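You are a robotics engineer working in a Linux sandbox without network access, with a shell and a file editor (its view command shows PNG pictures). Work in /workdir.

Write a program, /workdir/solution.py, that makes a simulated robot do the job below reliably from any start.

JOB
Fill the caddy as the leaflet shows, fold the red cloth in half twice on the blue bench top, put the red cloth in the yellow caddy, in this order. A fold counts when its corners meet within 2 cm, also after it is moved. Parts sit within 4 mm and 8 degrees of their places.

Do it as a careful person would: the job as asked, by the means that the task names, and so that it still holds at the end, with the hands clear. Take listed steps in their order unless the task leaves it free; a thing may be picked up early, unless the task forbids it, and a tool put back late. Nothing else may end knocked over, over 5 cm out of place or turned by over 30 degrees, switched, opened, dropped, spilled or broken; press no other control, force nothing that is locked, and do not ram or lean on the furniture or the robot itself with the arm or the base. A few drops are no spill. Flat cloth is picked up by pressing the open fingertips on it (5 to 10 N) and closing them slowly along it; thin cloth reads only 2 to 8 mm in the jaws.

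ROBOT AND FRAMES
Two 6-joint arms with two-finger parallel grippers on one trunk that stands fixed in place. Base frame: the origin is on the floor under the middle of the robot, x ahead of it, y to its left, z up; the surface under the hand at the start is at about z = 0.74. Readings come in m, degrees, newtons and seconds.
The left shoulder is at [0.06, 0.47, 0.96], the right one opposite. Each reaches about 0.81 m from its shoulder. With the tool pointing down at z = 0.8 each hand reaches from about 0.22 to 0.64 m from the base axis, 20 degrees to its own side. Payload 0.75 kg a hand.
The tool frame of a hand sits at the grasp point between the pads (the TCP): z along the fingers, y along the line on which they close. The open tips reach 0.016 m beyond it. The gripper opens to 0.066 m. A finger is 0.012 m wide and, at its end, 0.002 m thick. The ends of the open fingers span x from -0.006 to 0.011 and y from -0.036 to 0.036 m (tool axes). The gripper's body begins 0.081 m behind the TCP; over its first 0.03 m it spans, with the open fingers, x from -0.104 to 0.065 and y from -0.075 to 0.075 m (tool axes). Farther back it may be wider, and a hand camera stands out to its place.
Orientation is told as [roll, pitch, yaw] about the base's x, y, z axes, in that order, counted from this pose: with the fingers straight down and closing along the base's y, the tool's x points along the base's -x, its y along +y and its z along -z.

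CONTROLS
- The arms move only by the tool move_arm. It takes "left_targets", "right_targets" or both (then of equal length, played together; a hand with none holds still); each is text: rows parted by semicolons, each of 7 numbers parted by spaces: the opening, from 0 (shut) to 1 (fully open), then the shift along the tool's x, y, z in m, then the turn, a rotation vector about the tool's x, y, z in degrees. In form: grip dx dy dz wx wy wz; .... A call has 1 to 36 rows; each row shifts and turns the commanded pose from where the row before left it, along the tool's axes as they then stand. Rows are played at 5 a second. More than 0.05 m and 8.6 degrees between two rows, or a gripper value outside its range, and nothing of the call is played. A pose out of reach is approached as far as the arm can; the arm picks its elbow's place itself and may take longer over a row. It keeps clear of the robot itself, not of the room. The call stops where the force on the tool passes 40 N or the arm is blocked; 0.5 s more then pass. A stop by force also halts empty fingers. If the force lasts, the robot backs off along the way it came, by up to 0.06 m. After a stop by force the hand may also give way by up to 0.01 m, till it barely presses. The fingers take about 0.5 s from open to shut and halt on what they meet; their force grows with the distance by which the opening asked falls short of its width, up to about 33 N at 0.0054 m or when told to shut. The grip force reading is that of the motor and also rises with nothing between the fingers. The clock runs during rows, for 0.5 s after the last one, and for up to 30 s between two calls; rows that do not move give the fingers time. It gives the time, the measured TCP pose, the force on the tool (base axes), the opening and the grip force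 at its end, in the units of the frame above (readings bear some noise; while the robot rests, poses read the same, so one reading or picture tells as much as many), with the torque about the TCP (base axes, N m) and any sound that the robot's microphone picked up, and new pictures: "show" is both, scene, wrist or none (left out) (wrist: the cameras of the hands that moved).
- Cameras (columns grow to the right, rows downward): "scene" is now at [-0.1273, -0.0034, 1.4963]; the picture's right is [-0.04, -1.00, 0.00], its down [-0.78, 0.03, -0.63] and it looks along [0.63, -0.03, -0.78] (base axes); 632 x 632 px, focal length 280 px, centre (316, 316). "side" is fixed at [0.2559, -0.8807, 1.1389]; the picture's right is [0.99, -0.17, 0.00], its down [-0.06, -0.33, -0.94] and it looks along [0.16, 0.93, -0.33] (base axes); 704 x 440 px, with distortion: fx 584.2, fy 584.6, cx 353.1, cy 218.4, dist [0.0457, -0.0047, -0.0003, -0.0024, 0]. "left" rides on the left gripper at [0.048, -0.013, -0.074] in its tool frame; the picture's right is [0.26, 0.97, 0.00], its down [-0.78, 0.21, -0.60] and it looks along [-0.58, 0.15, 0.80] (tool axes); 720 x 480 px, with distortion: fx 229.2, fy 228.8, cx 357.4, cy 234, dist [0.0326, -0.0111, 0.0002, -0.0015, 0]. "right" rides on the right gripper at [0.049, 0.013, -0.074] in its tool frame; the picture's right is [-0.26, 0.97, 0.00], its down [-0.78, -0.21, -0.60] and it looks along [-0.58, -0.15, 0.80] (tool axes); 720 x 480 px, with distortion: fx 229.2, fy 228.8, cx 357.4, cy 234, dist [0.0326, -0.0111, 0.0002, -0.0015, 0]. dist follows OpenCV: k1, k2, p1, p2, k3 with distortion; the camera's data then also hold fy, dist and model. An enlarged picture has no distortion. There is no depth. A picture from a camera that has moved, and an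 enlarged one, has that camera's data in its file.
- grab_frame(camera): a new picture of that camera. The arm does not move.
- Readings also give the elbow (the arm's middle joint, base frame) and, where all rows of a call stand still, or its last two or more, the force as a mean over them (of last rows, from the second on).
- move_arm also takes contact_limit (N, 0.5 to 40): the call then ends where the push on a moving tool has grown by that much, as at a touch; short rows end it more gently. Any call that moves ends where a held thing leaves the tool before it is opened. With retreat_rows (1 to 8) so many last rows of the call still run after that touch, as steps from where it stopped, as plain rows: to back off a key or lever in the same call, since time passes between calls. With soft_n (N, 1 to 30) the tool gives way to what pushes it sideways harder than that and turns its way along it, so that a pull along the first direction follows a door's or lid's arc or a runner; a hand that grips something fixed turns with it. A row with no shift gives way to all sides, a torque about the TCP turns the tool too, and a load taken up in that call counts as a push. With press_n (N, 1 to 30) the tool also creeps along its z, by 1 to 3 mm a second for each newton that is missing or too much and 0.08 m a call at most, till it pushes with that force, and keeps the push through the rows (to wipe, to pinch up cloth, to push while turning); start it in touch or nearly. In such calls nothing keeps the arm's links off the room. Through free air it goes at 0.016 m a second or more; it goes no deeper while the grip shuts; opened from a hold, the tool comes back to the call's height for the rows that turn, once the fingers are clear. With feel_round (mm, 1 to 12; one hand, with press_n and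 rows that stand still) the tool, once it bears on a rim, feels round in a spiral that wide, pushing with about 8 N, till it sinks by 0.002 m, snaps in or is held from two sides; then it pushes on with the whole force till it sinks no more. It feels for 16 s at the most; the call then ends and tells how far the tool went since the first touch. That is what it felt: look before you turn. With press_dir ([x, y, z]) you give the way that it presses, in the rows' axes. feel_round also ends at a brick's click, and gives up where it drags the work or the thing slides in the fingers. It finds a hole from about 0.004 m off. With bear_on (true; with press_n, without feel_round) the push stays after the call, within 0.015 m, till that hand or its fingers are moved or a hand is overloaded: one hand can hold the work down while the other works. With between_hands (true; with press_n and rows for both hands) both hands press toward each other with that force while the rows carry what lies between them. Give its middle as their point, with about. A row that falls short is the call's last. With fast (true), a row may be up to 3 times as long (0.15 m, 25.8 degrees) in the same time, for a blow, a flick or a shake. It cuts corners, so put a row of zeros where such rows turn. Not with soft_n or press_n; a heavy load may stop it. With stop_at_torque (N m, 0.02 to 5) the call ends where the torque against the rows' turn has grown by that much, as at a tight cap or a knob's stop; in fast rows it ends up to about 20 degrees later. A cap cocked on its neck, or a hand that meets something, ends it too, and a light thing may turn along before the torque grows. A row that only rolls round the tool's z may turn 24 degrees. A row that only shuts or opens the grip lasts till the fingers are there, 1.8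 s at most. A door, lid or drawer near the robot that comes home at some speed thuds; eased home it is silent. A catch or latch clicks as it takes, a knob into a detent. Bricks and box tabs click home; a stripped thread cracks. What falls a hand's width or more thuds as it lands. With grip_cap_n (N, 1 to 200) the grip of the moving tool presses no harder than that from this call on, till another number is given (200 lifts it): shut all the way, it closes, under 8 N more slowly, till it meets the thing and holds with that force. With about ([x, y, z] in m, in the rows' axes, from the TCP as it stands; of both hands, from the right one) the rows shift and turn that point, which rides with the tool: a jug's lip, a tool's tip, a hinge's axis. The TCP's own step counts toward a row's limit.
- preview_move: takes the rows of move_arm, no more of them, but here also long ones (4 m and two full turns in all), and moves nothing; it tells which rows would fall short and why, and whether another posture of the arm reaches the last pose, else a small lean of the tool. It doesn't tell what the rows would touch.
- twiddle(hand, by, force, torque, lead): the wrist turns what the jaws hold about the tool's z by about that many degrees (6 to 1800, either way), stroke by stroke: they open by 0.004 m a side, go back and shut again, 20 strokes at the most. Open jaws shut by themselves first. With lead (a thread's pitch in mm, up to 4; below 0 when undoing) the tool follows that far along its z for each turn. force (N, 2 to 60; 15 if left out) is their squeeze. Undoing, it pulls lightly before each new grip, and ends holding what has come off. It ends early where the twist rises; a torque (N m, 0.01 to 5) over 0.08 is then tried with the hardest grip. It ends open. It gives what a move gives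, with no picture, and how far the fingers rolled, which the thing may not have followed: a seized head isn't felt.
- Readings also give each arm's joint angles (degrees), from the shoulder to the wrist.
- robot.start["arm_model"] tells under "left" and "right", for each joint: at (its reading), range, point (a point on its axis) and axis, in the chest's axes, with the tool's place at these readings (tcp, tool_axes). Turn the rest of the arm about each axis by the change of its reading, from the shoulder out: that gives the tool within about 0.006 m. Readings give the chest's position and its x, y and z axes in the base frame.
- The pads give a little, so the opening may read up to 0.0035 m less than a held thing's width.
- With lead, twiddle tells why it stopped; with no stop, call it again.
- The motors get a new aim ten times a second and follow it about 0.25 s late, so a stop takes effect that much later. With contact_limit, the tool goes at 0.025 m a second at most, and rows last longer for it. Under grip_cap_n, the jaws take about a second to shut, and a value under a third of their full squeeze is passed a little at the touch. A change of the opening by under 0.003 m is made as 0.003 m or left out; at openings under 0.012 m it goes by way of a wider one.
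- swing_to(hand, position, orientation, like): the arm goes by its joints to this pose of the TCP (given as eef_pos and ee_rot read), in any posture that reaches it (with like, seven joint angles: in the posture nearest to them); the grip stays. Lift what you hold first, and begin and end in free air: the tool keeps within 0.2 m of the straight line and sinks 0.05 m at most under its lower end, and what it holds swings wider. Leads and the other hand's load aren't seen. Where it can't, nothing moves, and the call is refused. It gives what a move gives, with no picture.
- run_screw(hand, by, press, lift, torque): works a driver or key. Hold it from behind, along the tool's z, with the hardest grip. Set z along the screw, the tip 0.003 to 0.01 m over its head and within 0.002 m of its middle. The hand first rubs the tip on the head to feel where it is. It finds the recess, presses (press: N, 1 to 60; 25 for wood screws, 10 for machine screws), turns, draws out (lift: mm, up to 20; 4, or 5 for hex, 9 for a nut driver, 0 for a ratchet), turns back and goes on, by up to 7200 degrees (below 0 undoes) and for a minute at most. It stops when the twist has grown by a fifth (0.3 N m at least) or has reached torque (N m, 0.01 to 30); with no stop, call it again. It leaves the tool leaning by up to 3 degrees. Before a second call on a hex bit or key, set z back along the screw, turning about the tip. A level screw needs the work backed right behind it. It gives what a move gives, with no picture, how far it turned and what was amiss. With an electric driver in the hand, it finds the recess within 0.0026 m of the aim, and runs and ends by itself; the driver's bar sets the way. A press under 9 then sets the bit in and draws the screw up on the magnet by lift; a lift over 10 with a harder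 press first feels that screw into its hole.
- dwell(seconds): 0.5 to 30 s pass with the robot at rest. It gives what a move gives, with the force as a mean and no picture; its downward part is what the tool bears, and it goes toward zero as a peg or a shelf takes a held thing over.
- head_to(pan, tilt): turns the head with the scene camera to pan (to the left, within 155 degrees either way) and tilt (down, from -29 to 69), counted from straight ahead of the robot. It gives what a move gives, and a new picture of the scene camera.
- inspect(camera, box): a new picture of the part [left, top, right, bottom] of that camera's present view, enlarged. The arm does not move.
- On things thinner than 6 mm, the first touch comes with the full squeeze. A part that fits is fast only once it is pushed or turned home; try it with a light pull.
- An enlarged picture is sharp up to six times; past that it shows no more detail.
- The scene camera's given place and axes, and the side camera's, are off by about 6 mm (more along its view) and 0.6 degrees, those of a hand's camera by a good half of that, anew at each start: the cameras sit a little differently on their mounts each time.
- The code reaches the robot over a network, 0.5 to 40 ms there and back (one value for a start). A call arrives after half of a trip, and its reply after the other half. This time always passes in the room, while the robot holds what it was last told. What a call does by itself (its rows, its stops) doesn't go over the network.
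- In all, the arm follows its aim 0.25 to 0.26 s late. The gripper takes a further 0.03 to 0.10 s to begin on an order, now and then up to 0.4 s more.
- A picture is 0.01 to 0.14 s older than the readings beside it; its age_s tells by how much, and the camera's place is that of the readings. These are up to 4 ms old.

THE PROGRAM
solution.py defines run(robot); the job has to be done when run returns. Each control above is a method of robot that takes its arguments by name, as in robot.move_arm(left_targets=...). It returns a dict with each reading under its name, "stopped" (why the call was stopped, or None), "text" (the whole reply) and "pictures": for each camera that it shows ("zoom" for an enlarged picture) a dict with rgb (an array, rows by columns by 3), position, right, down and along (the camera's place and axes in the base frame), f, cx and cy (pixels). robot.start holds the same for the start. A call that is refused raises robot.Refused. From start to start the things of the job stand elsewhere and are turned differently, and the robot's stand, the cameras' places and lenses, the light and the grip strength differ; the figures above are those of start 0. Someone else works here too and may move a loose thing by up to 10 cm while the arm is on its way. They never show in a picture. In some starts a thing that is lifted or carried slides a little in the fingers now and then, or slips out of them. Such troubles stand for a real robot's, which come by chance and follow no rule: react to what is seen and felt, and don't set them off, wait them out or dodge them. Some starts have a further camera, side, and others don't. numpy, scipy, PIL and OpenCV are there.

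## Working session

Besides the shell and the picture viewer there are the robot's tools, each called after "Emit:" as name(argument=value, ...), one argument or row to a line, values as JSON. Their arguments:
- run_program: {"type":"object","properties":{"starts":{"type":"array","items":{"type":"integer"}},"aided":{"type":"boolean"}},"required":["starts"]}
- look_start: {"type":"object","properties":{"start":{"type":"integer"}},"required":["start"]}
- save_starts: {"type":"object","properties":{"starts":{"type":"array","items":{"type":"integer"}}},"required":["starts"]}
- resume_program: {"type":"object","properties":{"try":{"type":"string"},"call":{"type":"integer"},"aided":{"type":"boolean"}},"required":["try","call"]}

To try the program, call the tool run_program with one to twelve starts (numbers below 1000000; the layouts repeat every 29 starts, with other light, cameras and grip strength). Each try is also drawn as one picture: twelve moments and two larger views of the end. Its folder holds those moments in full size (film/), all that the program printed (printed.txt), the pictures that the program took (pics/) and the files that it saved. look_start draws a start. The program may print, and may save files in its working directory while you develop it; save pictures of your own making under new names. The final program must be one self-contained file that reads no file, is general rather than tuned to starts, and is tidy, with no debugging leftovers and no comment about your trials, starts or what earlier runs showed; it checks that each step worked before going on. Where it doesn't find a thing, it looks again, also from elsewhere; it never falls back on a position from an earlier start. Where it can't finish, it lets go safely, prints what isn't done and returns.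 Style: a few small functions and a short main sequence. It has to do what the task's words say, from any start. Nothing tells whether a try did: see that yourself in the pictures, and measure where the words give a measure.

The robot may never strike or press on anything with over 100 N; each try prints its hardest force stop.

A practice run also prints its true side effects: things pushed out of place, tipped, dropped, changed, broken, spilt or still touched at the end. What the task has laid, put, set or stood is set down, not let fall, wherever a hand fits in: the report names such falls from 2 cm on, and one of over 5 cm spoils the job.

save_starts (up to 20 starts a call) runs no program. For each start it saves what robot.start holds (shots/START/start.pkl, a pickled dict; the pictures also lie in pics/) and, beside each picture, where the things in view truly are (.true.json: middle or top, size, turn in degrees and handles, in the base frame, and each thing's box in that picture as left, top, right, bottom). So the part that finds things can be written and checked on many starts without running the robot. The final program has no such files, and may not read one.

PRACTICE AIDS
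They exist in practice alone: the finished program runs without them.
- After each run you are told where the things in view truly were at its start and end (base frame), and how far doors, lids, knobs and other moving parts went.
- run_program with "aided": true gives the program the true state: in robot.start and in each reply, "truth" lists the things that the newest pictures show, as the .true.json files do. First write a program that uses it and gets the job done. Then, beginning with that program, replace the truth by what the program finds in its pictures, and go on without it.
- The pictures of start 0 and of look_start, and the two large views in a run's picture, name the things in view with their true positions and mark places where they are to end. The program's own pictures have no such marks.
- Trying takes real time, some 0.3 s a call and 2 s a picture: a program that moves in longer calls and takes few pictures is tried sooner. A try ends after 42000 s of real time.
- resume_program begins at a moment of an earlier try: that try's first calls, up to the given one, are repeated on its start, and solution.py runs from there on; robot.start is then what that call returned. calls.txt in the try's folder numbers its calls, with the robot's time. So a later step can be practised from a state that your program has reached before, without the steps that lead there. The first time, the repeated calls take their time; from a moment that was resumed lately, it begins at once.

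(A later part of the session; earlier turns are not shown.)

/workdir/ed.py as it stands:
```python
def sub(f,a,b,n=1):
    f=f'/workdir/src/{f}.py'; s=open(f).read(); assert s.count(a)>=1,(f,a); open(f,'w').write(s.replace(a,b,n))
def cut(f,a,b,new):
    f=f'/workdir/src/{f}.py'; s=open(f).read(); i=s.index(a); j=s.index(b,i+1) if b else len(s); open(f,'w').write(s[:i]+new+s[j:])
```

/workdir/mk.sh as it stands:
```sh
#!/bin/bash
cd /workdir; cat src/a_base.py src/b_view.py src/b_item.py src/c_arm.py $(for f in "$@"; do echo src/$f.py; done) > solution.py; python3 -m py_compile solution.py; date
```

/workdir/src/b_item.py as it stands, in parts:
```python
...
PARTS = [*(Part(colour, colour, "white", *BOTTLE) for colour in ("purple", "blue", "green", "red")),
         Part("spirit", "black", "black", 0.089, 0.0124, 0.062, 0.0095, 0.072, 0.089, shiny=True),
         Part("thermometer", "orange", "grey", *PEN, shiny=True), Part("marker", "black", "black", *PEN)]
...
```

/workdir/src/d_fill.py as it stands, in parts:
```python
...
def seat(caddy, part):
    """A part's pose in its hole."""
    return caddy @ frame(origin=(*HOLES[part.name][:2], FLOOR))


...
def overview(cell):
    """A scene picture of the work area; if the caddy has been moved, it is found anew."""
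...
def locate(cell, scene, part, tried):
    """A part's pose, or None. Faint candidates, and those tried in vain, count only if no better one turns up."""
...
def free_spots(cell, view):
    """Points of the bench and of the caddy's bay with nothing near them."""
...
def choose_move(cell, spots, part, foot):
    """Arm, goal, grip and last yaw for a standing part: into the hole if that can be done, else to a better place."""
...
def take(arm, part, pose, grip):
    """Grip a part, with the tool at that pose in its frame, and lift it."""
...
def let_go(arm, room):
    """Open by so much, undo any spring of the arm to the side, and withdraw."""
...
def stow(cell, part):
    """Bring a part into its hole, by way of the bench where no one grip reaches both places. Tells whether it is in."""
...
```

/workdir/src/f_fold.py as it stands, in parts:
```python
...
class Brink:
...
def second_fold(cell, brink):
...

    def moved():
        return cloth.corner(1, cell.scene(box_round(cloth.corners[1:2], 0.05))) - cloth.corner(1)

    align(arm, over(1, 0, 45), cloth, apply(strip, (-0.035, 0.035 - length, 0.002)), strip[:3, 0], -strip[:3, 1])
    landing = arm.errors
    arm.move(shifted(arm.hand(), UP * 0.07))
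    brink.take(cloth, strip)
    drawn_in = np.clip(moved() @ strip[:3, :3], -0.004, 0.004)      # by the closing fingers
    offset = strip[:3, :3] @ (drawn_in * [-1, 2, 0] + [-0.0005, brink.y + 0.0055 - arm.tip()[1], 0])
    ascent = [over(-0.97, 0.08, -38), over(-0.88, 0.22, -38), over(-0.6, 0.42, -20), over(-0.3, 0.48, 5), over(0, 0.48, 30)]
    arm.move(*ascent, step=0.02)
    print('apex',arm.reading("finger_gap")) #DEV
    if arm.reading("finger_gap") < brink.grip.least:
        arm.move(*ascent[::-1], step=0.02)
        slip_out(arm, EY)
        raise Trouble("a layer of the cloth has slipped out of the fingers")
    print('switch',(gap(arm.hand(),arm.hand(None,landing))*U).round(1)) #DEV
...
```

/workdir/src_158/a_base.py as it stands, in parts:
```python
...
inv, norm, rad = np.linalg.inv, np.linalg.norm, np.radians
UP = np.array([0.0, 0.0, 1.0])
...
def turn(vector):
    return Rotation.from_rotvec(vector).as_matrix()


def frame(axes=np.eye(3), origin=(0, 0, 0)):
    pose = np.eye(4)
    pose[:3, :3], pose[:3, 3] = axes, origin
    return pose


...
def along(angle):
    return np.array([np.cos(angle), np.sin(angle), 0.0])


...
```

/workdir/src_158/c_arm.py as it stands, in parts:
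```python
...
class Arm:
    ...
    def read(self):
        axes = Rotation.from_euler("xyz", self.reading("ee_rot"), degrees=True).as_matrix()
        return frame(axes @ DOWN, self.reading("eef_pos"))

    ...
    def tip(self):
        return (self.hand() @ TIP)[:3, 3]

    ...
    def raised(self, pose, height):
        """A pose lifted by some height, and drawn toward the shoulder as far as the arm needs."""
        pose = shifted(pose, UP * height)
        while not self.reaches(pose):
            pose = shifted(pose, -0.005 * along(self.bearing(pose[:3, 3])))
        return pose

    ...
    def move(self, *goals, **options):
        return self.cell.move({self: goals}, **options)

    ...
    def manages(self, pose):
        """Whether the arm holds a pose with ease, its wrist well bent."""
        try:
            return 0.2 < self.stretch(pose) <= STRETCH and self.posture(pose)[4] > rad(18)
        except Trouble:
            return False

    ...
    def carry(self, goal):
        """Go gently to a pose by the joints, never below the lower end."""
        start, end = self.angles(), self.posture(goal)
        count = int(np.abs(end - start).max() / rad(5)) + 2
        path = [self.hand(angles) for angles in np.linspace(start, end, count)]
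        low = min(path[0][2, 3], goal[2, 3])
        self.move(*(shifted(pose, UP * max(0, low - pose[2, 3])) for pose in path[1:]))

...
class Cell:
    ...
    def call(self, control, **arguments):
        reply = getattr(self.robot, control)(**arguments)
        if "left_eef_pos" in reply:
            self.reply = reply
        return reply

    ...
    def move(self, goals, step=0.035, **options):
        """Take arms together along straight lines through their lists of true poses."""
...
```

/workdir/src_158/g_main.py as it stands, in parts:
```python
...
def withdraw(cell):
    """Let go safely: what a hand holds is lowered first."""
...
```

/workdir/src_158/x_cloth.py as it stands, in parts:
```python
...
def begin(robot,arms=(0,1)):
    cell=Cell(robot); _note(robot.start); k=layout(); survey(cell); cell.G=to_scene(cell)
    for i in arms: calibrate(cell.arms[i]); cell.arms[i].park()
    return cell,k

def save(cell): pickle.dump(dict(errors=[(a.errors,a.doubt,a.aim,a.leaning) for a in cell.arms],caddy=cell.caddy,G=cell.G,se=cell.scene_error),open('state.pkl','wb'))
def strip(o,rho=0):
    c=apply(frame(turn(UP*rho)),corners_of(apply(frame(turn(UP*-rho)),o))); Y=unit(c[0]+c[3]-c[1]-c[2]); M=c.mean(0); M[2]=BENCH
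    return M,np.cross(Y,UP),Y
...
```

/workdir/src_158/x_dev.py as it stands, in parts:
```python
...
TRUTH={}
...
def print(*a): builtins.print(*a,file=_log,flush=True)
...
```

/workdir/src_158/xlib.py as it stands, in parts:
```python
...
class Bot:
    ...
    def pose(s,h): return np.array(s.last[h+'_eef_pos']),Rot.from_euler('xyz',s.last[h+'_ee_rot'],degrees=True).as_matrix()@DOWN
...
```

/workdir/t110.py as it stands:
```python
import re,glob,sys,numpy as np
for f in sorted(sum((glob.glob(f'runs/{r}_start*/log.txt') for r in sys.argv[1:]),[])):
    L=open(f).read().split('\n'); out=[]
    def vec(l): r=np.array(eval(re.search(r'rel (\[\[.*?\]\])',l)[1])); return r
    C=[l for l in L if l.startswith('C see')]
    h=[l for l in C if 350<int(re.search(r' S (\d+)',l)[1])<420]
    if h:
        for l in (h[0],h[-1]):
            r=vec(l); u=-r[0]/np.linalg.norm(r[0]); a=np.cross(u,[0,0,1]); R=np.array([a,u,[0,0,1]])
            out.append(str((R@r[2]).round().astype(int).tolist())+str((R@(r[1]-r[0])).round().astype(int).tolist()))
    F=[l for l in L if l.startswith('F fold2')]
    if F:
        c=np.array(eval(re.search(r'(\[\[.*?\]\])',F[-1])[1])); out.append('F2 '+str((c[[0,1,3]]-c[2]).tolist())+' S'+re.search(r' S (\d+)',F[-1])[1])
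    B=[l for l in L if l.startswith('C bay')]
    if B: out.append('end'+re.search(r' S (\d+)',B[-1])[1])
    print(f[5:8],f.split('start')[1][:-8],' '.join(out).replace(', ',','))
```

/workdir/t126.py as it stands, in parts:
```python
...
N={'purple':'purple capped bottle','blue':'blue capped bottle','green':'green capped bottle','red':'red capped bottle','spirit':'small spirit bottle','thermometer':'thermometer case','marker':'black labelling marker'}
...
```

```bash
cd /workdir; python3 sm.py 162 | sed -E 's/\{[^}]*\}//g'; python3 t110.py 162; python3 t121.py 162; cat t121.py
```

```text
340 L21 FILL@311  Q-3/1 f1:12/10 d[6,-3] f2:14 1h turn:14 prepat:11 in:13 bay:13 1h bay:12 The job is done.
342 L23 ~ma0 %ma+ FILL@337 Q-2/3 f1:12/10 d[-3,-1] f2:12 1h turn:13 prepat:12 in:13 bay:13 1h bay:13 The job is done.
344 L25 ~th1 ~ma0 FILL@382  Q-4/1 f1:11/9 d[0,3] f2:9 1h turn:13 prepat:13 in:13 bay:13 1h bay:12 The job is done.
346 L27 ~th1 ~ma1 FILL@396  Q-14/-6 f1:11/12 d[4,1] f2:12 3h turn:12 prepat:10 in:10 bay:10 2h bay:9 The job is done.
350 L2 %sp+ FILL@319  Q-9/-1 f1:12/11 d[-4,-4] f2:15 2h turn:14 prepat:13 in:13 bay:13 2h bay:14 The job is done.
353 L5 %bl+ %th+ FILL@317 Q6/8 f1:12/8 d[-3,-2] f2:13 1h turn:11 prepat:10 in:10 bay:10 1h bay:10 The job is done.
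355 L7 FILL@305   Q7/8 f1:11/10 d[-7,-14] f2:26 2h turn:26 prepat:24 in:24 bay:24 2h bay:23 The job is done.
363 L15 %bl+ %re- %re+ %sp- ~ma1 FILL@427 Q-10/0  Q-10/-1 f1:11/16 d[5,1] f2:15 1h turn:15 prepat:10 in:13 bay:13 1h bay:13 The job is done.
365 L17 ~th1 ~ma0 FILL@387  Q-5/-6 f1:9/10 d[1,1] f2:10 2h turn:10 prepat:9 in:12 bay:12 3h bay:11 The job is done.
367 L19 %pu+ ~ma0 FILL@333   Q-4/1 f1:13/12 d[-1,-9] f2:17 2h turn:17 prepat:19 in:22 bay:22 2h bay:21 The job is done.
369 L21 %sp+ FILL@305  Q4/7 f1:11/10 d[0,-1] f2:10 1h turn:10 prepat:11 in:11 bay:11 1h bay:13 The job is done.
372 L24 %sp- ~th1 ~ma0 FILL@436  Q-20/-11 f1:10/13 d[5,-1] f2:16 2h turn:16 prepat:10 <nd has fallen short of its aim> bay:10 1h bay:9 The job is done.
162 340 [-3,-11,2][6,-8,2] [-2,-7,12][5,-9,2] F2 [[9,-10,5],[8,-4,3],[5,-8,2]] S14 end12
162 342 [0,-12,2][0,-10,1] [0,-8,13][0,-11,1] F2 [[-2,-11,5],[-3,-2,3],[0,-10,1]] S12 end13
162 344 [-3,-10,2][5,-7,2] [-2,-5,11][5,-7,2] F2 [[5,-3,5],[1,1,4],[5,-7,2]] S9 end12
162 346 [-2,-11,2][8,-9,2] [-2,-6,11][7,-9,2] F2 [[9,-7,5],[6,-2,3],[7,-10,2]] S12 end9
162 350 [4,-11,1][1,-11,1] [4,-7,13][1,-10,1] F2 [[-5,-12,7],[-3,-7,3],[0,-11,1]] S15 end14
162 353 [-1,-12,2][-1,-8,1] [-1,-8,12][-1,-8,1] F2 [[-2,-9,9],[-4,-5,4],[0,-9,2]] S13 end10
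162 355 [0,-11,2][1,-10,1] [0,-5,15][1,-10,1] F2 [[-6,-17,19],[-7,-18,4],[2,-8,1]] S26 end23
162 363 [-1,-11,2][12,-10,2] [0,-8,11][11,-10,2] F2 [[10,-7,5],[12,-2,4],[11,-10,2]] S15 end13
162 365 [-2,-9,2][4,-9,1] [-1,-6,12][4,-8,1] F2 [[4,-6,7],[3,-2,4],[4,-9,2]] S10 end11
162 367 [-3,-13,2][-1,-12,1] [-3,-7,14][-1,-12,1] F2 [[0,-16,5],[-4,-11,3],[-1,-10,1]] S17 end21
162 369 [0,-11,2][1,-10,1] [0,-6,13][-1,-10,1] F2 [[1,-8,5],[-1,-4,3],[1,-10,2]] S10 end13
162 372 [3,-9,1][11,-7,2] [3,-4,12][11,-7,2] F2 [[10,-5,11],[10,-3,3],[11,-6,2]] S16 end9
F2 [ 2.1 -9.6  7.   0.   0.   0.   3.1 -9.3  1.6  0.7 -5.1  3.5] sd [5.4 4.  4.  0.  0.  0.  3.5 1.1 0.5 5.6 5.1 0.5] 14.0
edge [  3.5 -11.2  10.5   0.    0.    0.    3.5  -7.6  -2.    0.2  -7.5   7.8] sd [4.8 4.6 4.  0.  0.  0.  3.6 0.9 1.1 5.3 4.7 3.8] 17.3
shut [ 2.9 -7.7 12.5  0.   0.   0.   1.5 -7.6  5.5  0.3 -5.5  7. ] sd [4.5 5.5 1.5 0.  0.  0.  3.3 1.6 1.4 4.7 5.3 1.8] 16.3
in [ 3.3 -9.6  5.8  0.   0.   0.   1.1 -7.8  1.5 -1.8 -4.7  3.5] sd [4.6 6.4 1.6 0.  0.  0.  2.3 2.2 0.7 4.2 5.8 0.5] 14.0
delta sd [3.  3.4 2.9 0.  0.  0.  1.5 1.8 0.8 2.1 2.2 0.6]
162_start355 [[-6, -17, 19], [2, -8, 1], [-7, -18, 4]] [[-5, -21, 10], [1, -7, 1], [-7, -17, 4]] 24.0
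162_start367 [[0, -16, 5], [-1, -10, 1], [-4, -11, 3]] [[-1, -21, 5], [-3, -10, 2], [-5, -13, 3]] 22.0
now (np.float64(0.16689477700078184), array([14., 14.]))
0 0 (np.float64(0.099), 2, 5, [13.4, 13.3])
-3 0 (np.float64(0.085), 1, 6, [13.0, 13.2])
-5 0 (np.float64(0.082), 1, 6, [12.8, 13.6])
-7 0 (np.float64(0.094), 0, 6, [13.0, 14.3])
-10 0 (np.float64(0.186), -1, 6, [14.0, 16.2])
-5 2 (np.float64(0.078), 1, 6, [12.9, 13.6])
-7 2 (np.float64(0.089), 0, 6, [13.4, 14.3])
-5 4 (np.float64(0.079), 1, 6, [13.4, 13.8])
-10 4 (np.float64(0.201), 1, 5, [14.7, 16.6])
---- flattened
[[  2.1 -10.1   5.4   0.    0.    0.    3.1  -9.3   1.6   0.7  -5.1   3.5]
 [  3.3  -9.6   5.4   0.    0.    0.    1.1  -7.8   1.5  -1.8  -4.7   3.5]] [[5.4 4.9 0.8 0.  0.  0.  3.5 1.1 0.5 5.6 5.1 0.5]
 [4.6 6.4 0.9 0.  0.  0.  2.3 2.2 0.7 4.2 5.8 0.5]]
-2 [18.2 18.1 18.3 18.3 18.9 20.1 22.  26.5 33.6]
-1 [17.9 17.9 17.7 17.6 18.1 18.5 20.3 24.5 30.7]
0 [17.  17.1 16.8 16.3 16.8 17.2 18.  20.7 26. ]
1 [15.  14.5 14.4 13.8 14.  14.1 14.6 17.9 22.4]
2 [11.4 11.1 11.  10.3 10.3  9.7 10.5 13.2 17.1]
3 [ 8.3  6.7  6.6  5.3  4.9  5.1  6.1  7.6 11.5]
4 [4.5 3.1 2.5 2.1 1.9 1.9 3.1 5.  8.1]
5 [2.1 1.4 0.7 0.9 0.5 0.5 1.5 2.7 6.1]
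6 [1.4 1.  0.5 0.6 0.5 0.4 1.3 3.  6. ]
import re,glob,sys,numpy as np,itertools
np.set_printoptions(precision=1,suppress=True,linewidth=200)
D=[];names=[]
for f in sorted(sum((glob.glob(f'runs/{r}_start*/log.txt') for r in sys.argv[1:]),[])):
    L=open(f).read().split('\n')
    def vec(l): return np.r_[[[0,0,0]],eval(re.search(r'rel (\[\[.*?\]\])',l)[1])].astype(float)
    def fv(l): c=np.array(eval(re.search(r'(\[\[.*?\]\])',l)[1]),float); return c[[0,2,3,1]]
    F=[l for l in L if l.startswith('F fold2')]; B=[l for l in L if l.startswith('C in ')]; G=[l for l in L if l.startswith('F shut')]; E=[l for l in L if l.startswith('F edge')]
    if not(F and B): continue
    a=fv(F[-1]); b=vec(B[-1])*[-1,-1,1]; g=fv(G[-1])*[-1,-1,1]; e=fv(E[-1])*[-1,-1,1]
    if np.ptp(a,axis=0).max()>30: continue
    D.append([x-x[1] for x in (a,e,g,b)]); names.append(f[5:-8])
D=np.array(D)
def S(c): return np.linalg.norm(c[...,:,None,:]-c[...,None,:,:],axis=-1).max((-1,-2))
for i,n in enumerate(('F2','edge','shut','in')): print(n,D[:,i].mean(0).ravel(),'sd',D[:,i].std(0).ravel(),S(D[:,i]).mean().round(1))
print('delta sd',(D[:,3]-D[:,0]).std(0).ravel())
for n,d in zip(names,D):
    if S(d[3])>17: print(n,d[0][[0,2,3]].astype(int).tolist(),d[3][[0,2,3]].astype(int).tolist(),S(d[3]).round())
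def sim(dx,dy,dL,dR):
    X=D[:,[0,3]].copy(); dd=-.39*(dL-dR)
    X[:,:,2]+=[dR,dd,0]; X[:,:,0]+=[dx-dL/2,dy+dd,0]; X[:,:,3]+=[dx+dL/2,dy,0]
    s=S(X); return (1/(1+np.exp((20-s.max(1))/1.3))).mean(),s.mean(0)
print('now',sim(0,0,0,0))
for dL,dR in ((0,0),(-3,0),(-5,0),(-7,0),(-10,0),(-5,2),(-7,2),(-5,4),(-10,4)):
    print(dL,dR,min((round(sim(dx,dy,dL,dR)[0],3),dx,dy,sim(dx,dy,dL,dR)[1].round(1).tolist()) for dx in range(-6,8) for dy in range(-6,7)))
print('---- flattened')
X0=D[:,[0,3]].copy()
for d in X0:
    for c in d:
        if c[0,2]>8.5:
            k=min(1,(c[0,2]-5)/8); flat=c[3]+[c[0,0]-c[3,0],d[0][2,1]+4.5,1.5]; c[0]=c[0]*(1-k)+flat*k; c[0,2]=5
print(X0.mean(0).reshape(2,-1),X0.std(0).reshape(2,-1))
rng=np.random.default_rng(0)
for dy in range(-2,7):
    row=[]
    for dx in range(-1,8):
        X=np.repeat(X0[None],200,0); X[:,:,:,[0,3]]+=np.array([dx,dy,0])+rng.normal(0,1,(200,len(X0),1,1,3))*[1.5,1.5,0]
        row.append(100*(S(X).max(-1)>20).mean())
    print(dy,np.array(row))
```

```bash
cd /workdir && for s in 355 367 344; do echo == $s; sed -n '/^SAVE fold1/,/^SAVE fold /p' runs/162_start$s/log.txt | grep -v "^C see\|^  seen\|^sight\|^slid" | cut -c1-170; done
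```

```text
== 355
SAVE fold1 365.6
brink 0.5776
felt [-0. -1.] [3, 4, -1] [1.1, -2.2, 10.6]
felt [-1. -0.] [0, -2, -1] [-0.9, 7.6, -8.9]
edge [  16.4 -219.3    0.5] 0.39
F edge [[-8, 2, 1], [-8, -9, 3], [-8, -381, 1], [-7, -391, 2]] d [0, 383] S 393 0.066
felt [-0. -1.] [-1, 0, -4] [4.1, -2.4, 8.4]
felt [-0. -1.] [-5, 1, -2] [-5.0, 2.3, 6.2]
edge [ 2.8  1.1 -0.4] 0.39
F edge [[-7, -8, -22], [-7, -12, -7], [-9, -382, 1], [-8, -392, 2]] d [1, 377] S 385 0.066
align [-3, 0, 0]
align [-1, 0, 0]
under l t 426.6 [0.394 0.574 0.746] [-0.9 -0.8 -1.   0.2 -0.1  0.3] F [8.5, 5.8, -6.9] gap 0.066 0.1
shut l t 430.4 [0.397 0.594 0.761] [ 1.4  2.5  1.7 -0.1 -0.  -0.2] F [-0.3, -1.0, -0.4] gap 0.0031 21.5
F shut [[-15, -4, 21], [-16, -5, 45], [-4, -359, 1], [-3, -366, 2]] d [-12, 358] S 364 0.0031
  tool [[-43, 14, -27], [-55, -253, 208], [-57, -259, 212], [-42, -2, -45]] 0.0031 21.5
apex 0.0027
switch [ 0.4 -1.  -1.  -0.  -0.   0.1]
offset [-4, 7, 0]
drift [4, 4, 0] [1, 28, 0] 0.39
F mid [[-20, -326, 79], [-16, -352, 73], [-4, -360, 1], [-3, -368, 2]] d [-14, 25] S 89 0.0027
drift [4, 4, 0] [1, 28, 0] 0.39
drift [4, 4, 0] [1, 28, 0] 0.39
drift [4, 4, 0] [1, 28, 0] 0.39
drift [4, 4, 0] [1, 28, 0] 0.39
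laid l t 439.9 [0.393 0.268 0.766] [-0.5 -0.6 -0.   0.   0.2 -0.2] F [-5.3, 6.2, 3.5] gap 0.0027 21.1
F laid [[-15, -342, 44], [-16, -371, 37], [-5, -361, 1], [-3, -369, 2]] d [-12, 8] S 51 0.0027
F fold2 [[-13, -374, 20], [-14, -375, 5], [-7, -357, 1], [-5, -365, 2]] d [-7, -14] S 26 0.0265
SAVE fold 448.5
== 367
SAVE fold1 395.8
brink 0.6272
felt [-0. -1.] [0, 1, -1] [-6.4, -5.5, 15.6]
felt [-1. -0.] [0, -1, -1] [-0.5, 8.5, -9.1]
edge [  17.6 -275.6   -0.1] 0.39
F edge [[-1, 4, 1], [-4, -9, 3], [0, -378, 1], [-1, -390, 2]] d [-1, 381] S 394 0.066
felt [-0. -1.] [0, 0, -1] [5.3, -1.7, 12.9]
edge [ 1.8 -4.9 -2. ] 0.39
F edge [[-1, 1, -13], [-4, -9, -1], [-2, -379, 1], [-3, -390, 2]] d [0, 380] S 391 0.066
felt [-0. -1.] [0, 0, -1] [3.0, 1.5, 14.2]
edge [-1.6  0.5 -1. ] 0.39
F edge [[-2, -4, -21], [-5, -10, -7], [-2, -378, 1], [-3, -390, 2]] d [-1, 377] S 387 0.066
align [-5, 5, 0]
align [4, 0, 0]
under l t 463.4 [0.39  0.624 0.748] [ 0.2 -0.8  0.5 -0.3  0.2 -0. ] F [-2.2, -1.7, -5.3] gap 0.066 0.0
shut l t 466.6 [0.391 0.642 0.763] [ 0.8  0.9  3.2  0.3 -0.1 -0.3] F [-3.1, -2.2, -3.3] gap 0.0028 27.3
F shut [[-8, 7, 26], [-8, -4, 27], [2, -363, 1], [1, -373, 2]] d [-9, 369] S 381 0.0028
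  tool [[-51, 22, -37], [-63, -255, 209], [-62, -263, 214], [-51, 13, -31]] 0.0028 27.3
apex 0.0025
switch [-5.   0.1 -0.5 -0.1 -0.2 -0.1]
offset [-4, 8, 0]
drift [3, 4, 0] [0, 21, 0] 0.39
F mid [[-5, -358, 59], [-9, -352, 53], [2, -363, 1], [1, -373, 2]] d [-9, 13] S 59 0.0025
drift [3, 4, 0] [0, 21, 0] 0.39
drift [3, 4, 0] [0, 21, 0] 0.39
drift [3, 4, 0] [0, 21, 0] 0.39
drift [3, 4, 0] [0, 21, 0] 0.39
laid l t 476.9 [0.386 0.311 0.766] [ 1.6 -1.  -0.2 -0.  -0.2 -0.2] F [-1.9, 1.0, -4.8] gap 0.0025 26.3
F laid [[0, -375, 31], [-4, -370, 25], [2, -364, 1], [1, -374, 2]] d [-3, -4] S 32 0.0025
F fold2 [[2, -380, 6], [-2, -375, 4], [2, -364, 1], [1, -374, 2]] d [-1, -9] S 17 0.0269
SAVE fold 485.3
== 344
SAVE fold1 442.0
brink 0.7278
felt [-0. -1.] [-1, 0, -2] [-8.9, -12.9, 14.9]
felt [-1. -0.] [1, -1, 0] [4.1, 14.1, -8.4]
edge [  14.5 -375.2   -0.7] 0.387
F edge [[0, 2, 1], [-3, -8, 3], [-8, -380, 1], [-2, -387, 3]] d [4, 381] S 389 0.066
felt [-0. -1.] [-3, 1, -3] [2.6, -0.8, 7.2]
felt [-0. -1.] [2, -3, 2] [0.1, 0.7, 4.3]
edge [ -0.8 -11.2  -3.4] 0.387
F edge [[-1, -1, -10], [-4, -8, 1], [-8, -381, 1], [-3, -388, 3]] d [3, 380] S 387 0.066
felt [-0. -1.] [-3, -2, -4] [1.3, 1.6, 3.4]
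felt [-0. -1.] [2, 4, 0] [-2.0, -1.6, 3.7]
edge [-3.9 -9.3 -2.7] 0.387
F edge [[-1, -2, -11], [-4, -8, 1], [-9, -381, 1], [-2, -388, 3]] d [3, 379] S 386 0.066
felt [-0. -1.] [-2, 0, -4] [-1.9, -1.6, 6.9]
felt [-0. -1.] [2, 0, -1] [-2.6, -1.7, 4.2]
edge [-4.6 -0.6 -1.7] 0.387
F edge [[-2, -7, -20], [-4, -11, -9], [-8, -381, 1], [-3, -388, 3]] d [3, 376] S 382 0.066
align [-5, 1, 0]
align [2, 0, 0]
under l t 545.2 [0.386 0.725 0.747] [-0.2 -0.5  0.2  0.2  0.   0. ] F [8.8, 11.5, -7.1] gap 0.066 0.0
shut l t 548.2 [0.391 0.744 0.768] [ 3.7  2.7  8.5  0.5 -0.2 -0.1] F [-9.2, -12.1, 6.2] gap 0.0025 33.6
F shut [[-2, -7, 25], [-3, -14, 21], [-8, -381, 1], [-2, -388, 3]] d [3, 374] S 382 0.0025
  tool [[-54, 13, -22], [-48, -269, 225], [-54, -276, 227], [-54, 10, -14]] 0.0025 33.6
apex 0.0022
switch [-3.3 -2.4 -3.  -0.1 -0.2 -0.2]
offset [-1, -2, 0]
drift [0, 0, 0] [-1, -1, 0] 0.387
F mid [[-5, -346, 49], [-8, -344, 44], [-8, -381, 1], [-3, -388, 3]] d [-1, 39] S 62 0.0022
drift [0, 0, 0] [-1, -1, 0] 0.387
drift [0, 0, 0] [-1, -2, 0] 0.387
drift [0, 0, 0] [-1, -2, 0] 0.387
drift [0, 0, 0] [-1, -2, 0] 0.387
laid l t 557.9 [0.376 0.393 0.766] [ 0.3 -0.4 -0.3  0.3  0.4 -0.4] F [-7.1, 5.3, 3.9] gap 0.0022 33.0
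F laid [[-3, -381, 23], [-7, -379, 15], [-8, -381, 1], [-3, -388, 3]] d [0, 5] S 23 0.0022
F fold2 [[-3, -384, 6], [-7, -380, 5], [-8, -381, 1], [-3, -388, 3]] d [0, 3] S 9 0.0264
SAVE fold 566.5
```

```bash
cd /workdir && cat > t128.py <<'E'
import re,glob,sys,numpy as np
np.set_printoptions(precision=2,suppress=True,linewidth=200)
R=[];names=[]
for f in sorted(sum((glob.glob(f'runs/{r}_start*/log.txt') for r in range(int(sys.argv[1]),int(sys.argv[2])+1)),[])):
    L=open(f).read().split('\n')
    I=[i for i,l in enumerate(L) if l.startswith('F fold2')]
    if not I: continue
    L=L[:I[0]+1]
    def last(p): return [l for l in L if l.startswith(p)][-1]
    def arr(l): return np.array(eval(re.search(r'(\[\[.*?\]\])',l)[1]),float)
    try:
        e,s,t,f2,ld=(arr(last(p)) for p in ('F edge','F shut','  tool','F fold2','F laid')); off=eval(last('offset')[7:]); dr=[eval(x) for x in re.findall(r'\[.*?\]',last('drift'))]
    except Exception as x: continue
    d=f2[:2].mean(0)-f2[2:].mean(0); drawn=(s-e)[2:].mean(0); tab=np.linalg.norm(t[[0,3],1:],axis=1).mean()
    sh=np.array(re.findall(r'\[(.*?)\]',last('shut l'))[1].split(),float); un=np.array(re.findall(r'\[(.*?)\]',last('under'))[1].split(),float)
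    R.append([float(last('brink').split()[1])*1e3,drawn[0],drawn[1],dr[0][1],dr[1][1]-off[1],tab,off[0],off[1],d[0],d[1],d[0]-off[0],d[1]-off[1],sh[1],sh[2],(f2-ld)[2:,1].mean(),e[0,2],e[1,2]]); names.append(f[5:-8].replace('_start','/'))
R=np.array(R)
if __name__=='__main__':
  print('name brink drawn_x drawn_y clipped seen tab offx offy dx dy dx0 dy0 shy shz rel e0 e3')
  for i in np.argsort(R[:,2]): print(names[i],*R[i].round().astype(int))
E
python3 t128.py 140 162
```

```text
name brink drawn_x drawn_y clipped seen tab offx offy dx dy dx0 dy0 shy shz rel e0 e3
144/287 727 0 0 0 0 18 3 0 6 0 2 0 2 6 0 -15 -4
145/298 787 1 0 0 0 25 3 1 0 -1 -2 -2 0 4 0 -16 -4
145/295 722 0 0 0 -1 23 3 1 6 4 3 2 1 7 2 -20 -7
144/292 742 0 0 0 0 19 3 -2 5 1 2 3 3 6 0 -16 -4
150/322 728 0 0 0 -1 17 3 -2 1 -2 -2 0 3 6 0 -13 -1
145/304 611 0 0 0 -2 20 3 1 -16 4 -19 4 1 2 2 -12 -2
153/149 935 2 0 0 -1 9 3 1 5 -2 2 -4 2 4 -5 -14 -4
150/329 727 0 0 0 0 27 3 1 3 2 0 2 1 6 0 -12 -1
154/339 691 0 0 0 -5 19 4 2 7 -2 3 -4 0 4 2 -26 -8
154/344 728 0 0 0 -1 20 4 0 0 2 -4 2 2 5 0 -14 -2
154/348 734 0 0 0 0 13 4 1 -2 4 -6 2 2 6 -1 -13 0
162/372 746 0 0 0 0 27 -1 -2 4 -1 6 1 3 5 1 -19 -7
160/353 729 0 0 0 -1 20 4 2 12 4 8 2 2 6 2 -22 -9
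160/349 721 0 0 0 -5 30 4 4 4 5 0 1 0 3 0 -18 -5
157/358 735 0 0 0 -1 10 4 0 -3 4 -7 4 2 7 0 -11 1
157/356 774 0 0 0 -5 21 4 0 -2 1 -6 1 3 8 0 -11 1
162/340 579 0 0 0 -5 28 0 1 6 -3 6 -4 0 4 2 -20 -8
162/344 728 0 0 0 0 21 -1 -2 0 2 2 4 3 8 0 -20 -9
162/346 741 0 0 0 0 21 -1 0 4 0 5 0 1 5 0 -18 -7
162/369 566 0 0 0 0 26 -1 -1 0 -1 0 0 2 4 3 -20 -7
144/291 729 0 0 0 -1 17 3 0 -2 0 -5 0 2 5 0 -12 0
153/336 737 0 0 0 -1 19 3 1 0 4 -2 4 2 5 0 -15 -3
162/353 729 0 0 0 -1 17 -1 -2 -3 -2 -2 0 3 7 0 -14 -2
157/351 720 0 0 0 0 19 4 0 -2 -2 -6 -2 2 6 0 -13 -1
157/323 923 1 1 0 -3 14 2 3 1 2 -1 -2 1 5 0 -15 -6
150/319 738 0 1 0 -1 6 3 -1 -6 60 -10 60 3 7 0 -9 2
150/327 773 0 1 0 -6 23 3 -2 4 -4 0 -2 3 6 0 -13 0
157/349 724 0 1 0 0 22 4 -1 0 -4 -4 -3 4 5 0 -20 -12
157/350 735 0 1 0 0 21 3 2 4 -1 1 -3 1 5 0 -15 -3
157/353 729 0 1 0 -4 19 4 1 2 -4 -2 -5 1 7 0 -14 -1
145/301 719 0 1 0 0 22 2 0 0 0 -2 0 2 6 0 -12 -1
144/286 746 0 1 0 -2 9 3 -1 -1 5 -4 6 3 8 0 -11 2
162/363 632 0 1 1 -1 25 -1 1 6 0 6 0 2 5 0 -12 -1
160/332 780 0 1 0 -1 21 3 1 5 3 2 2 3 6 0 -13 -1
162/350 735 1 2 0 0 23 -1 0 -4 -4 -3 -4 1 6 1 -16 -3
160/340 579 0 2 2 -4 26 4 6 12 7 8 1 1 6 2 -19 -6
160/363 632 0 2 1 1 28 3 3 5 0 2 -2 2 4 4 -16 -4
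145/303 776 1 2 0 -2 20 2 -1 -2 -1 -4 0 3 7 0 -10 1
145/300 732 0 2 0 2 18 2 4 1 0 -1 -4 -1 1 0 -10 2
150/325 537 0 2 1 3 21 3 5 4 0 2 -5 -2 4 2 -10 1
145/293 728 0 2 0 0 17 2 0 0 0 -2 0 2 7 2 -11 0
162/365 731 0 2 1 0 20 -1 2 2 0 2 -2 1 6 0 -14 -2
150/328 639 1 2 1 2 12 2 2 0 -2 -2 -4 2 4 0 -11 0
150/320 729 0 2 0 0 18 3 1 -2 -2 -4 -2 2 4 -2 -12 0
157/357 619 0 2 1 1 28 4 3 3 2 -1 -1 2 6 4 -14 -2
162/342 628 0 2 1 2 28 -2 2 -2 -2 0 -4 1 6 2 -18 -5
160/371 637 0 2 1 -3 28 4 7 8 2 4 -6 0 6 4 -16 -5
160/326 577 0 2 2 2 24 4 6 6 7 2 1 2 5 0 -15 -3
153/331 534 0 2 2 -2 23 3 6 5 0 2 -6 0 6 0 -15 -4
153/332 781 1 2 0 -2 18 2 -1 -6 -6 -8 -6 3 5 0 -12 1
145/299 653 0 2 0 -5 8 3 -1 2 -5 -1 -4 4 5 2 -14 0
153/337 730 0 2 0 0 24 2 1 -2 -1 -4 -2 1 8 1 -12 0
145/296 529 0 2 1 -7 24 3 3 4 1 1 -2 1 5 0 -17 -5
150/324 726 1 2 1 0 21 2 1 -4 -4 -6 -5 3 6 0 -11 1
144/290 714 1 2 2 1 18 2 2 2 6 0 4 2 6 2 -10 2
144/284 645 0 2 2 -8 16 2 3 -2 0 -4 -3 2 5 1 -20 -6
154/178 921 1 2 0 -2 9 3 2 4 -1 0 -3 1 3 0 -13 -3
160/370 627 0 2 2 -3 27 4 7 8 2 4 -4 1 3 1 -25 -9
157/355 578 0 2 2 -7 24 4 4 4 4 0 0 2 4 3 -20 -7
144/285 721 2 2 1 3 23 2 5 -2 -4 -4 -9 -1 0 1 -11 2
157/354 534 0 3 3 -1 24 4 6 4 0 0 -6 2 5 3 -16 -4
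145/305 635 0 3 2 2 25 3 4 6 0 4 -4 1 6 2 -11 0
153/120 934 2 3 1 -2 11 1 2 1 0 0 -2 1 5 -11 -18 -6
154/342 628 0 3 2 -5 30 7 6 0 0 -7 -6 1 3 3 -26 -5
157/359 743 2 3 1 -8 23 2 3 2 -1 0 -4 2 5 2 -26 -8
160/342 628 0 3 2 -7 29 3 6 -2 1 -5 -5 1 5 2 -17 -4
160/367 627 0 4 2 -3 28 4 7 8 6 4 -1 1 6 4 -14 -3
151/62 917 1 4 1 -1 18 1 5 3 1 2 -4 0 4 -10 -18 -6
153/335 626 0 4 3 -6 26 3 6 2 2 0 -4 1 5 2 -16 -4
151/91 935 1 4 3 -2 7 1 6 3 0 2 -6 1 5 -8 -16 -5
154/120 934 2 4 0 -9 11 2 1 0 -2 -2 -3 2 4 -11 -15 -3
151/4 939 1 4 1 -4 7 1 3 -2 -2 -2 -5 1 6 -8 -15 -6
157/360 526 0 4 3 0 29 3 9 0 0 -3 -10 0 4 3 -26 -6
144/282 571 0 4 3 3 28 3 8 1 2 -2 -6 0 5 4 -13 -1
144/288 725 2 4 2 -9 13 1 1 -4 4 -5 3 4 6 2 -9 2
144/283 628 0 4 3 -3 27 3 7 2 0 -2 -6 0 5 3 -13 -1
145/302 523 0 4 4 -1 27 3 8 -4 3 -6 -5 2 5 1 -16 -4
154/341 626 0 4 2 -2 23 4 7 1 2 -3 -5 0 5 1 -14 -1
154/340 578 0 4 3 3 23 4 7 4 1 0 -6 3 5 2 -12 0
154/347 621 0 4 3 -4 25 5 7 3 2 -2 -5 2 5 2 -16 -4
153/333 631 0 4 3 -6 21 3 6 0 4 -2 -2 3 6 4 -17 -5
153/334 638 0 4 3 -4 28 5 8 -2 0 -8 -8 0 3 2 -23 -6
144/289 621 1 4 3 1 22 0 6 6 4 6 -2 1 3 5 -12 1
145/297 584 0 4 4 4 25 3 8 -2 4 -6 -4 2 6 0 -11 1
150/326 577 0 4 4 -4 25 3 9 -4 3 -7 -6 0 6 2 -13 0
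151/33 927 2 4 1 -3 13 2 3 2 2 0 -1 2 6 -14 -17 -5
153/33 927 2 5 2 -1 13 0 5 -4 -2 -4 -8 0 1 -8 -17 -5
150/318 640 0 5 4 2 24 4 11 3 0 -1 -10 -1 5 2 -12 0
153/338 614 0 6 4 4 22 3 9 -4 2 -7 -8 1 6 0 -12 0
154/343 723 3 6 2 1 21 1 4 -6 0 -6 -4 3 5 0 -13 1
153/62 917 2 6 3 -1 18 2 7 -6 2 -8 -4 1 3 -4 -20 -6
150/330 715 4 7 4 0 17 0 5 -6 2 -6 -2 4 6 0 -11 1
160/369 567 2 9 4 8 29 3 11 10 4 6 -7 0 3 4 -30 -11
162/367 627 4 16 4 13 38 -4 8 -2 -8 2 -16 1 3 0 -21 -7
162/355 578 5 24 4 21 38 -4 7 -8 -14 -4 -20 2 2 4 -22 -7
```

```bash
cd /workdir && cat > t129.py <<'E'
import sys; sys.argv=['',140,170]
from t128 import *
ok=(np.abs(R[:,9])<30)&(np.abs(R[:,8])<15); run=np.array([int(n[:3]) for n in names])
s=np.where(R[:,2]>8,R[:,2]-1,R[:,3])
F={'1':1+0*s,'s':s,'c':np.clip(s,0,2),'shy':R[:,12],'near':R[:,0]<700,'far':R[:,0]>850,'new':run>=160,'dxr':R[:,1],'seen':R[:,4]-s,'shz':R[:,13]-5}
def fit(y,keys):
    A=np.array([F[k] for k in keys],float).T[ok]; w,*_=np.linalg.lstsq(A,y[ok],rcond=None); r=y[ok]-A@w; se=r.std()*np.sqrt(np.diag(np.linalg.inv(A.T@A)))
    print(' '.join(f'{k}:{a:.2f}±{b:.2f}' for k,a,b in zip(keys,w,se)),'sd',r.std().round(2))
fit(R[:,11],list(F)); fit(R[:,11],['1','s','c','shy','new']); fit(R[:,11],['1','s','c','shy','new','near','far']); fit(R[:,10],list(F)); fit(R[:,10],['1','new','dxr','far','near'])
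for r in sorted(set(run)): print(r,(run==r).sum(),R[ok&(run==r)][:,[6,7,8,9,10,11,12,15]].mean(0), (R[:,7]-2*R[:,3]+R[:,12])[run==r].mean())
E
python3 t129.py
```

```text
1:-2.28±0.58 s:-0.67±0.13 c:0.30±0.40 shy:0.85±0.25 near:-2.08±0.82 far:-0.35±0.88 new:1.60±0.56 dxr:-0.73±0.44 seen:0.01±0.08 shz:0.51±0.20 sd 2.16
1:-3.28±0.54 s:-0.93±0.10 c:-0.22±0.34 shy:1.21±0.21 new:1.48±0.59 sd 2.36
1:-2.71±0.60 s:-0.92±0.10 c:0.24±0.41 shy:1.05±0.22 new:1.59±0.60 near:-1.47±0.74 far:-1.32±0.85 sd 2.3
1:-1.71±0.83 s:-0.22±0.19 c:-0.51±0.57 shy:-0.47±0.35 near:2.27±1.17 far:2.28±1.25 new:4.78±0.80 dxr:0.08±0.62 seen:0.09±0.12 shz:0.13±0.29 sd 3.09
1:-2.44±0.57 new:5.02±0.79 dxr:-0.80±0.38 far:2.62±1.14 near:0.82±0.72 sd 3.18
144 11 [  2.27   2.64   0.86   1.64  -1.41  -1.     1.72 -12.91] 1.4454545454545453
145 12 [  2.64   2.45   1.05   0.36  -1.59  -2.09   1.55 -13.45] 1.9833333333333334
150 11 [  2.6    3.1    0.1   -0.4   -2.5   -3.5    1.64 -11.8 ] 1.7363636363636366
151 4 [  1.25   4.25   1.75   0.25   0.5   -4.     0.95 -16.5 ] 2.2
153 12 [  2.5    4.25  -0.75   0.12  -3.25  -4.12   1.32 -15.92] 2.0666666666666664
154 10 [  3.8    3.7    0.95   0.5   -2.85  -3.2    1.46 -16.2 ] 2.76
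157 12 [  3.5    2.5    1.     0.    -2.5   -2.5    1.91 -16.75] 2.7416666666666667
160 11 [  3.64   5.45   7.09   3.82   3.45  -1.64   1.19 -18.64] 3.736363636363636
162 12 [ -1.5    1.17   0.25  -2.58   1.75  -3.75   1.67 -17.83] 1.0
```

```bash
cd /workdir && cat >> t129.py <<'E'
F['sx']=np.select([run<154,run<162],[3,4],-.5)-R[:,6]
print(np.c_[F['sx'],F['dxr']].T.round().astype(int))
fit(R[:,10],['1','new','sx']); fit(R[:,10],['1','new','sx','far']); fit(R[:,10],['1','new','sx','dxr','far'])
E
python3 t129.py | tail -8
```

```text
162 12 [ -1.5    1.17   0.25  -2.58   1.75  -3.75   1.67 -17.83] 1.0
[[ 0  0  1  1  0  0  2  3  1  0  0  1  0  0  0  0  0  1  1  0  1  0  0 -1  0  0  0  1  0  0  0  1  0  3  1  2  2  2  2  0  3  0  1  0 -2  0  0  1  0  1  2  1  0  0  0 -3  3  0 -1  0  2  0  1  0  0
   0  0  0  0  0  2  1  0  1  0  1  0  0  1  0  1  0  0  0  2  0  0  0  0  4  0  0  4  0  0]
 [ 0  0  0  2  0  0  2  1  1  0  0  0  0  0  0  1  0  0  0  0  1  0  0  0  0  0  0  1  0  0  0  1  0  4  2  1  1  1  2  2  2  0  1  0  0  0  0  0  0  2  2  1  0  0  0  0  3  0  0  0  1  0  0  0  0
   0  0  0  0  0  2  0  0  0  0  0  0  0  0  0  2  0  0  0  0  0  0  1  0  5  0  0  4  0  0]]
1:-2.19±0.43 new:4.76±0.80 sx:-0.01±0.33 sd 3.33
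1:-2.35±0.44 new:5.07±0.82 sx:-0.23±0.36 far:1.77±1.18 sd 3.29
1:-2.02±0.44 new:4.99±0.79 sx:0.74±0.50 dxr:-1.45±0.54 far:1.90±1.14 sd 3.17
```

```bash
cd /workdir && python3 - <<'E'
from ed import *
sub('f_fold',"np.clip(moved() @ strip[:3, :3], -0.004, 0.004)      # by","np.clip(moved() @ strip[:3, :3], -0.004, (0.004, 0.035, 0))     # by")
sub('f_fold',"drawn_in * [-1, 2, 0] + [-0.0005, brink.y + 0.0055 - arm.tip()[1], 0]","drawn_in * [-1, 1, 0] + [-0.001, brink.y + 0.007 - arm.tip()[1], 0]")
E
grep -B14 -A8 "fallen short" runs/162_start372/log.txt | cut -c1-220;  grep -n "felt-in\|^left\|^again\|^plan\|seated" runs/162_start363/log.txt | cut -c1-150
```

```text
F edge [[12, -3, 4], [13, -6, 0], [23, -12, -10], [12, -6, -10]] d [-5, 4] S 20 0.0654
align [-4, 0, 0]
under l t 740.0 [0.376 0.76  0.736] [ 0.5  0.4 -0.3 -0.3  0.3  0.3] F [-3.9, -4.8, 5.2] gap 0.0654 0.0
shut l t 743.6 [0.365 0.761 0.758] [-1.3 -3.4  0.8 -0.6 -0.1  0.1] F [3.4, 5.9, -3.8] gap 0.0042 33.5
F shut [[12, -6, 37], [14, -8, 32], [22, -9, 23], [13, -5, 30]] d [-4, 0] S 17 0.0042
  tool [[-8, -5, -43], [-14, 2, -28], [-10, 1, -40], [-9, -2, -38]] 0.0042 33.5
C hang 747.8 [457, 654, 270] rel [[5, 3, -15], [-1, 4, -5], [1, 0, -5]] S 16 pairs 5 12 1.01 0.13 
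  tool [[-8, -7, -44], [-13, -1, -30], [-10, -1, -41], [-9, -5, -39]] 0.0038 33.4
over 164 0.4
C over 755.8 [392, -162, 243] rel [[8, -5, -14], [0, 0, -7], [1, -3, -4]] S 17 pairs 5 12 0.983 0.14 ('inF', [109, -129], [[211, -108], [128, -86], [35, -175], [172, -233]])
laid l t 760.5 [ 0.307 -0.059  0.778] [-2.3  7.   5.9 -0.4  0.  -0.4] F [7.4, -16.9, -2.7] gap 0.0042 33.2
C laid 760.5 [298, -56, 65] rel [[5, 4, -15], [-2, 4, -5], [1, 0, -5]] S 16 pairs 5 12 0.805 0.25 ('inF', [16, -17], [[152, -152], [136, 17], [13, -15], [12, -174]])
C prepat 764.8 [274, -38, 12] rel [[8, -2, -6], [1, 2, -4], [3, -2, -3]] S 10 pairs 5 8 0.776 0.27 ('inF', [-24, 26], [[139, -123], [118, 48], [-26, 29], [-2, -147]])
TEXT 772.1 left hand out of reach, approached as far as the arm can: row 3 (row 3: joint 2 at its end (1 is at the shoulder); short by 0.006 m and 0.0 degrees)
a hand has fallen short of its aim; trying again
C see 780.5 [274, -38, 12] rel [[8, -2, -6], [1, 2, -4], [3, -2, -3]] S 10 pairs 5 8 0.776 0.27 
  seen [[1, -5], [3, -8], [26, 2], [-2, -4]] box-own [-2, -3] [20, -183] size [167, 181] 8
C bay 780.5 [274, -38, 12] rel [[8, -2, -6], [1, 2, -4], [3, -2, -3]] S 10 pairs 5 8 0.776 0.27 ('inF', [-72, 89], [[85, -65], [70, 107], [-74, 92], [-56, -85]])
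SAVE put_away 781.4
over 162 0.5
goal [ 0.479 -0.194] [np.int64(0)]
haul right 1.05 27 [-0.037  0.122  0.029] [0. 0.] [ 0.479 -0.194] 166
calib right 156 [ 2.4  1.2  2.  -0.1  0.2 -0.1]
14:plan right [ 0.512 -0.282  0.745] [ 0. 50. 20.] 
38:left purple -0.2
41:seated purple 1.0 (array([-0.5,  0.7,  0.5]), -87, 0)
45:plan right [ 0.549 -0.311  0.745] [ 0. 60. 30.] 
68:left blue 26.3
71:felt-in blue -0.3
74:seated blue 1.0 (array([-1.5,  0.7,  0.5]), -61, 0)
78:plan right [ 0.586 -0.34   0.745] [ 0. 40. 30.] 
104:left green -0.5
107:seated green 1.0 (array([0.5, 0.8, 0.5]), 125, 0)
111:plan right [ 0.623 -0.369  0.745] [ 0. 20. 30.] 
131:left red 31.2
133:felt-in red 19.2
146:left red 26.2
148:felt-in red 0.8
151:seated red 1.0 (array([-0.4,  1.9,  0.5]), 57, 0)
155:plan right [ 0.483 -0.26   0.745] [ 0. 50. 30.] 
188:left spirit 28.1
190:felt-in spirit 28.2
215:left spirit 0.0
218:seated spirit 1.0 (array([-1.7,  1.4,  0.5]), -30, 0)
222:plan right [ 0.448 -0.255  0.745] [25. 40. 30.] 
252:left thermometer 1.3
255:seated thermometer 0.63 (array([-1.1, -0.9,  0.5]), -112, 0)
259:plan right [ 0.5  -0.16  0.74] [34. 40. 40.] 
280:plan right [ 0.47  -0.227  0.745] [ 0. 40. 20.] 
308:left marker 2.2
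311:seated marker 1.0 (array([-1.6, -0.3, -0.5]), -101, 0)
456:seated purple 1.0 (array([-0.2,  0.2,  0.5]), -84, 0)
457:seated blue 1.0 (array([-0.6, -1.2,  0.5]), -54, 0)
458:seated green 1.0 (array([0.1, 0.4, 0.5]), 124, 0)
459:seated red 1.0 (array([-1.3,  1.9,  0.5]), 55, 0)
460:seated spirit 0.4 (array([-1.1, -1.6,  0.5]), -27, 0)
461:seated thermometer 0.6 (array([-0.4, -1.5,  0.5]), -107, 0)
462:seated marker 1.0 (array([-0.5, -1.2,  0.5]), -101, 0)
```

```bash
cd /workdir && cat > src/o2.py <<'E'
def topple(cell,part,rng):
    view=overview(cell); spots,pose=free_spots(cell,view),locate(cell,view,part,[])
    arm,goal,grip,yaw=choose_move(cell,spots,part,pose[:3,3])
    spot=pose[:3,3] if part.height<.1 else goal[:3,3] if not np.allclose(goal,seat(cell.caddy,part)) else min(spots,key=lambda s:norm(s-pose[:3,3]))
    take(arm,part,pose,grip)
    for _ in range(3000):
        if _>300: spot=spots[rng.integers(len(spots))]
        goal=frame(turn(along(rng.uniform(0,6.3))*rad(22))@turn(UP*rng.uniform(-3,3)),spot+UP*(part.radius*.6+.006))
        if arm.manages(goal@inv(arm.held)) and (goal@inv(arm.held))[0,3]-.1*(goal@inv(arm.held))[0,2]>.28: break
    arm.carry(arm.raised(goal@inv(arm.held),.12)); arm.move(goal@inv(arm.held),step=.02); let_go(arm,.035); cell.call('dwell',seconds=2)
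    overview(cell); print('TOPPLED',part.name,TRUTH[N[part.name]]['centre'],TRUTH[N[part.name]]['tilt'])
@guarded
def run(robot):
    cell,k=begin(robot); rng=np.random.default_rng(k+100)
    for part in PARTS[:4]: stow(cell,part)
    for part in PARTS[4:]:
        try: topple(cell,part,rng); save(cell,part.name); print('DONE' if stow(cell,part) else 'FAILED',part.name)
        except Trouble as e: print('FAILED',e); withdraw(cell)
E
./mk.sh d_fill e_haul f_fold x_dev x_dev2 g_main o2
```

```text
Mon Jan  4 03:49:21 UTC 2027
```

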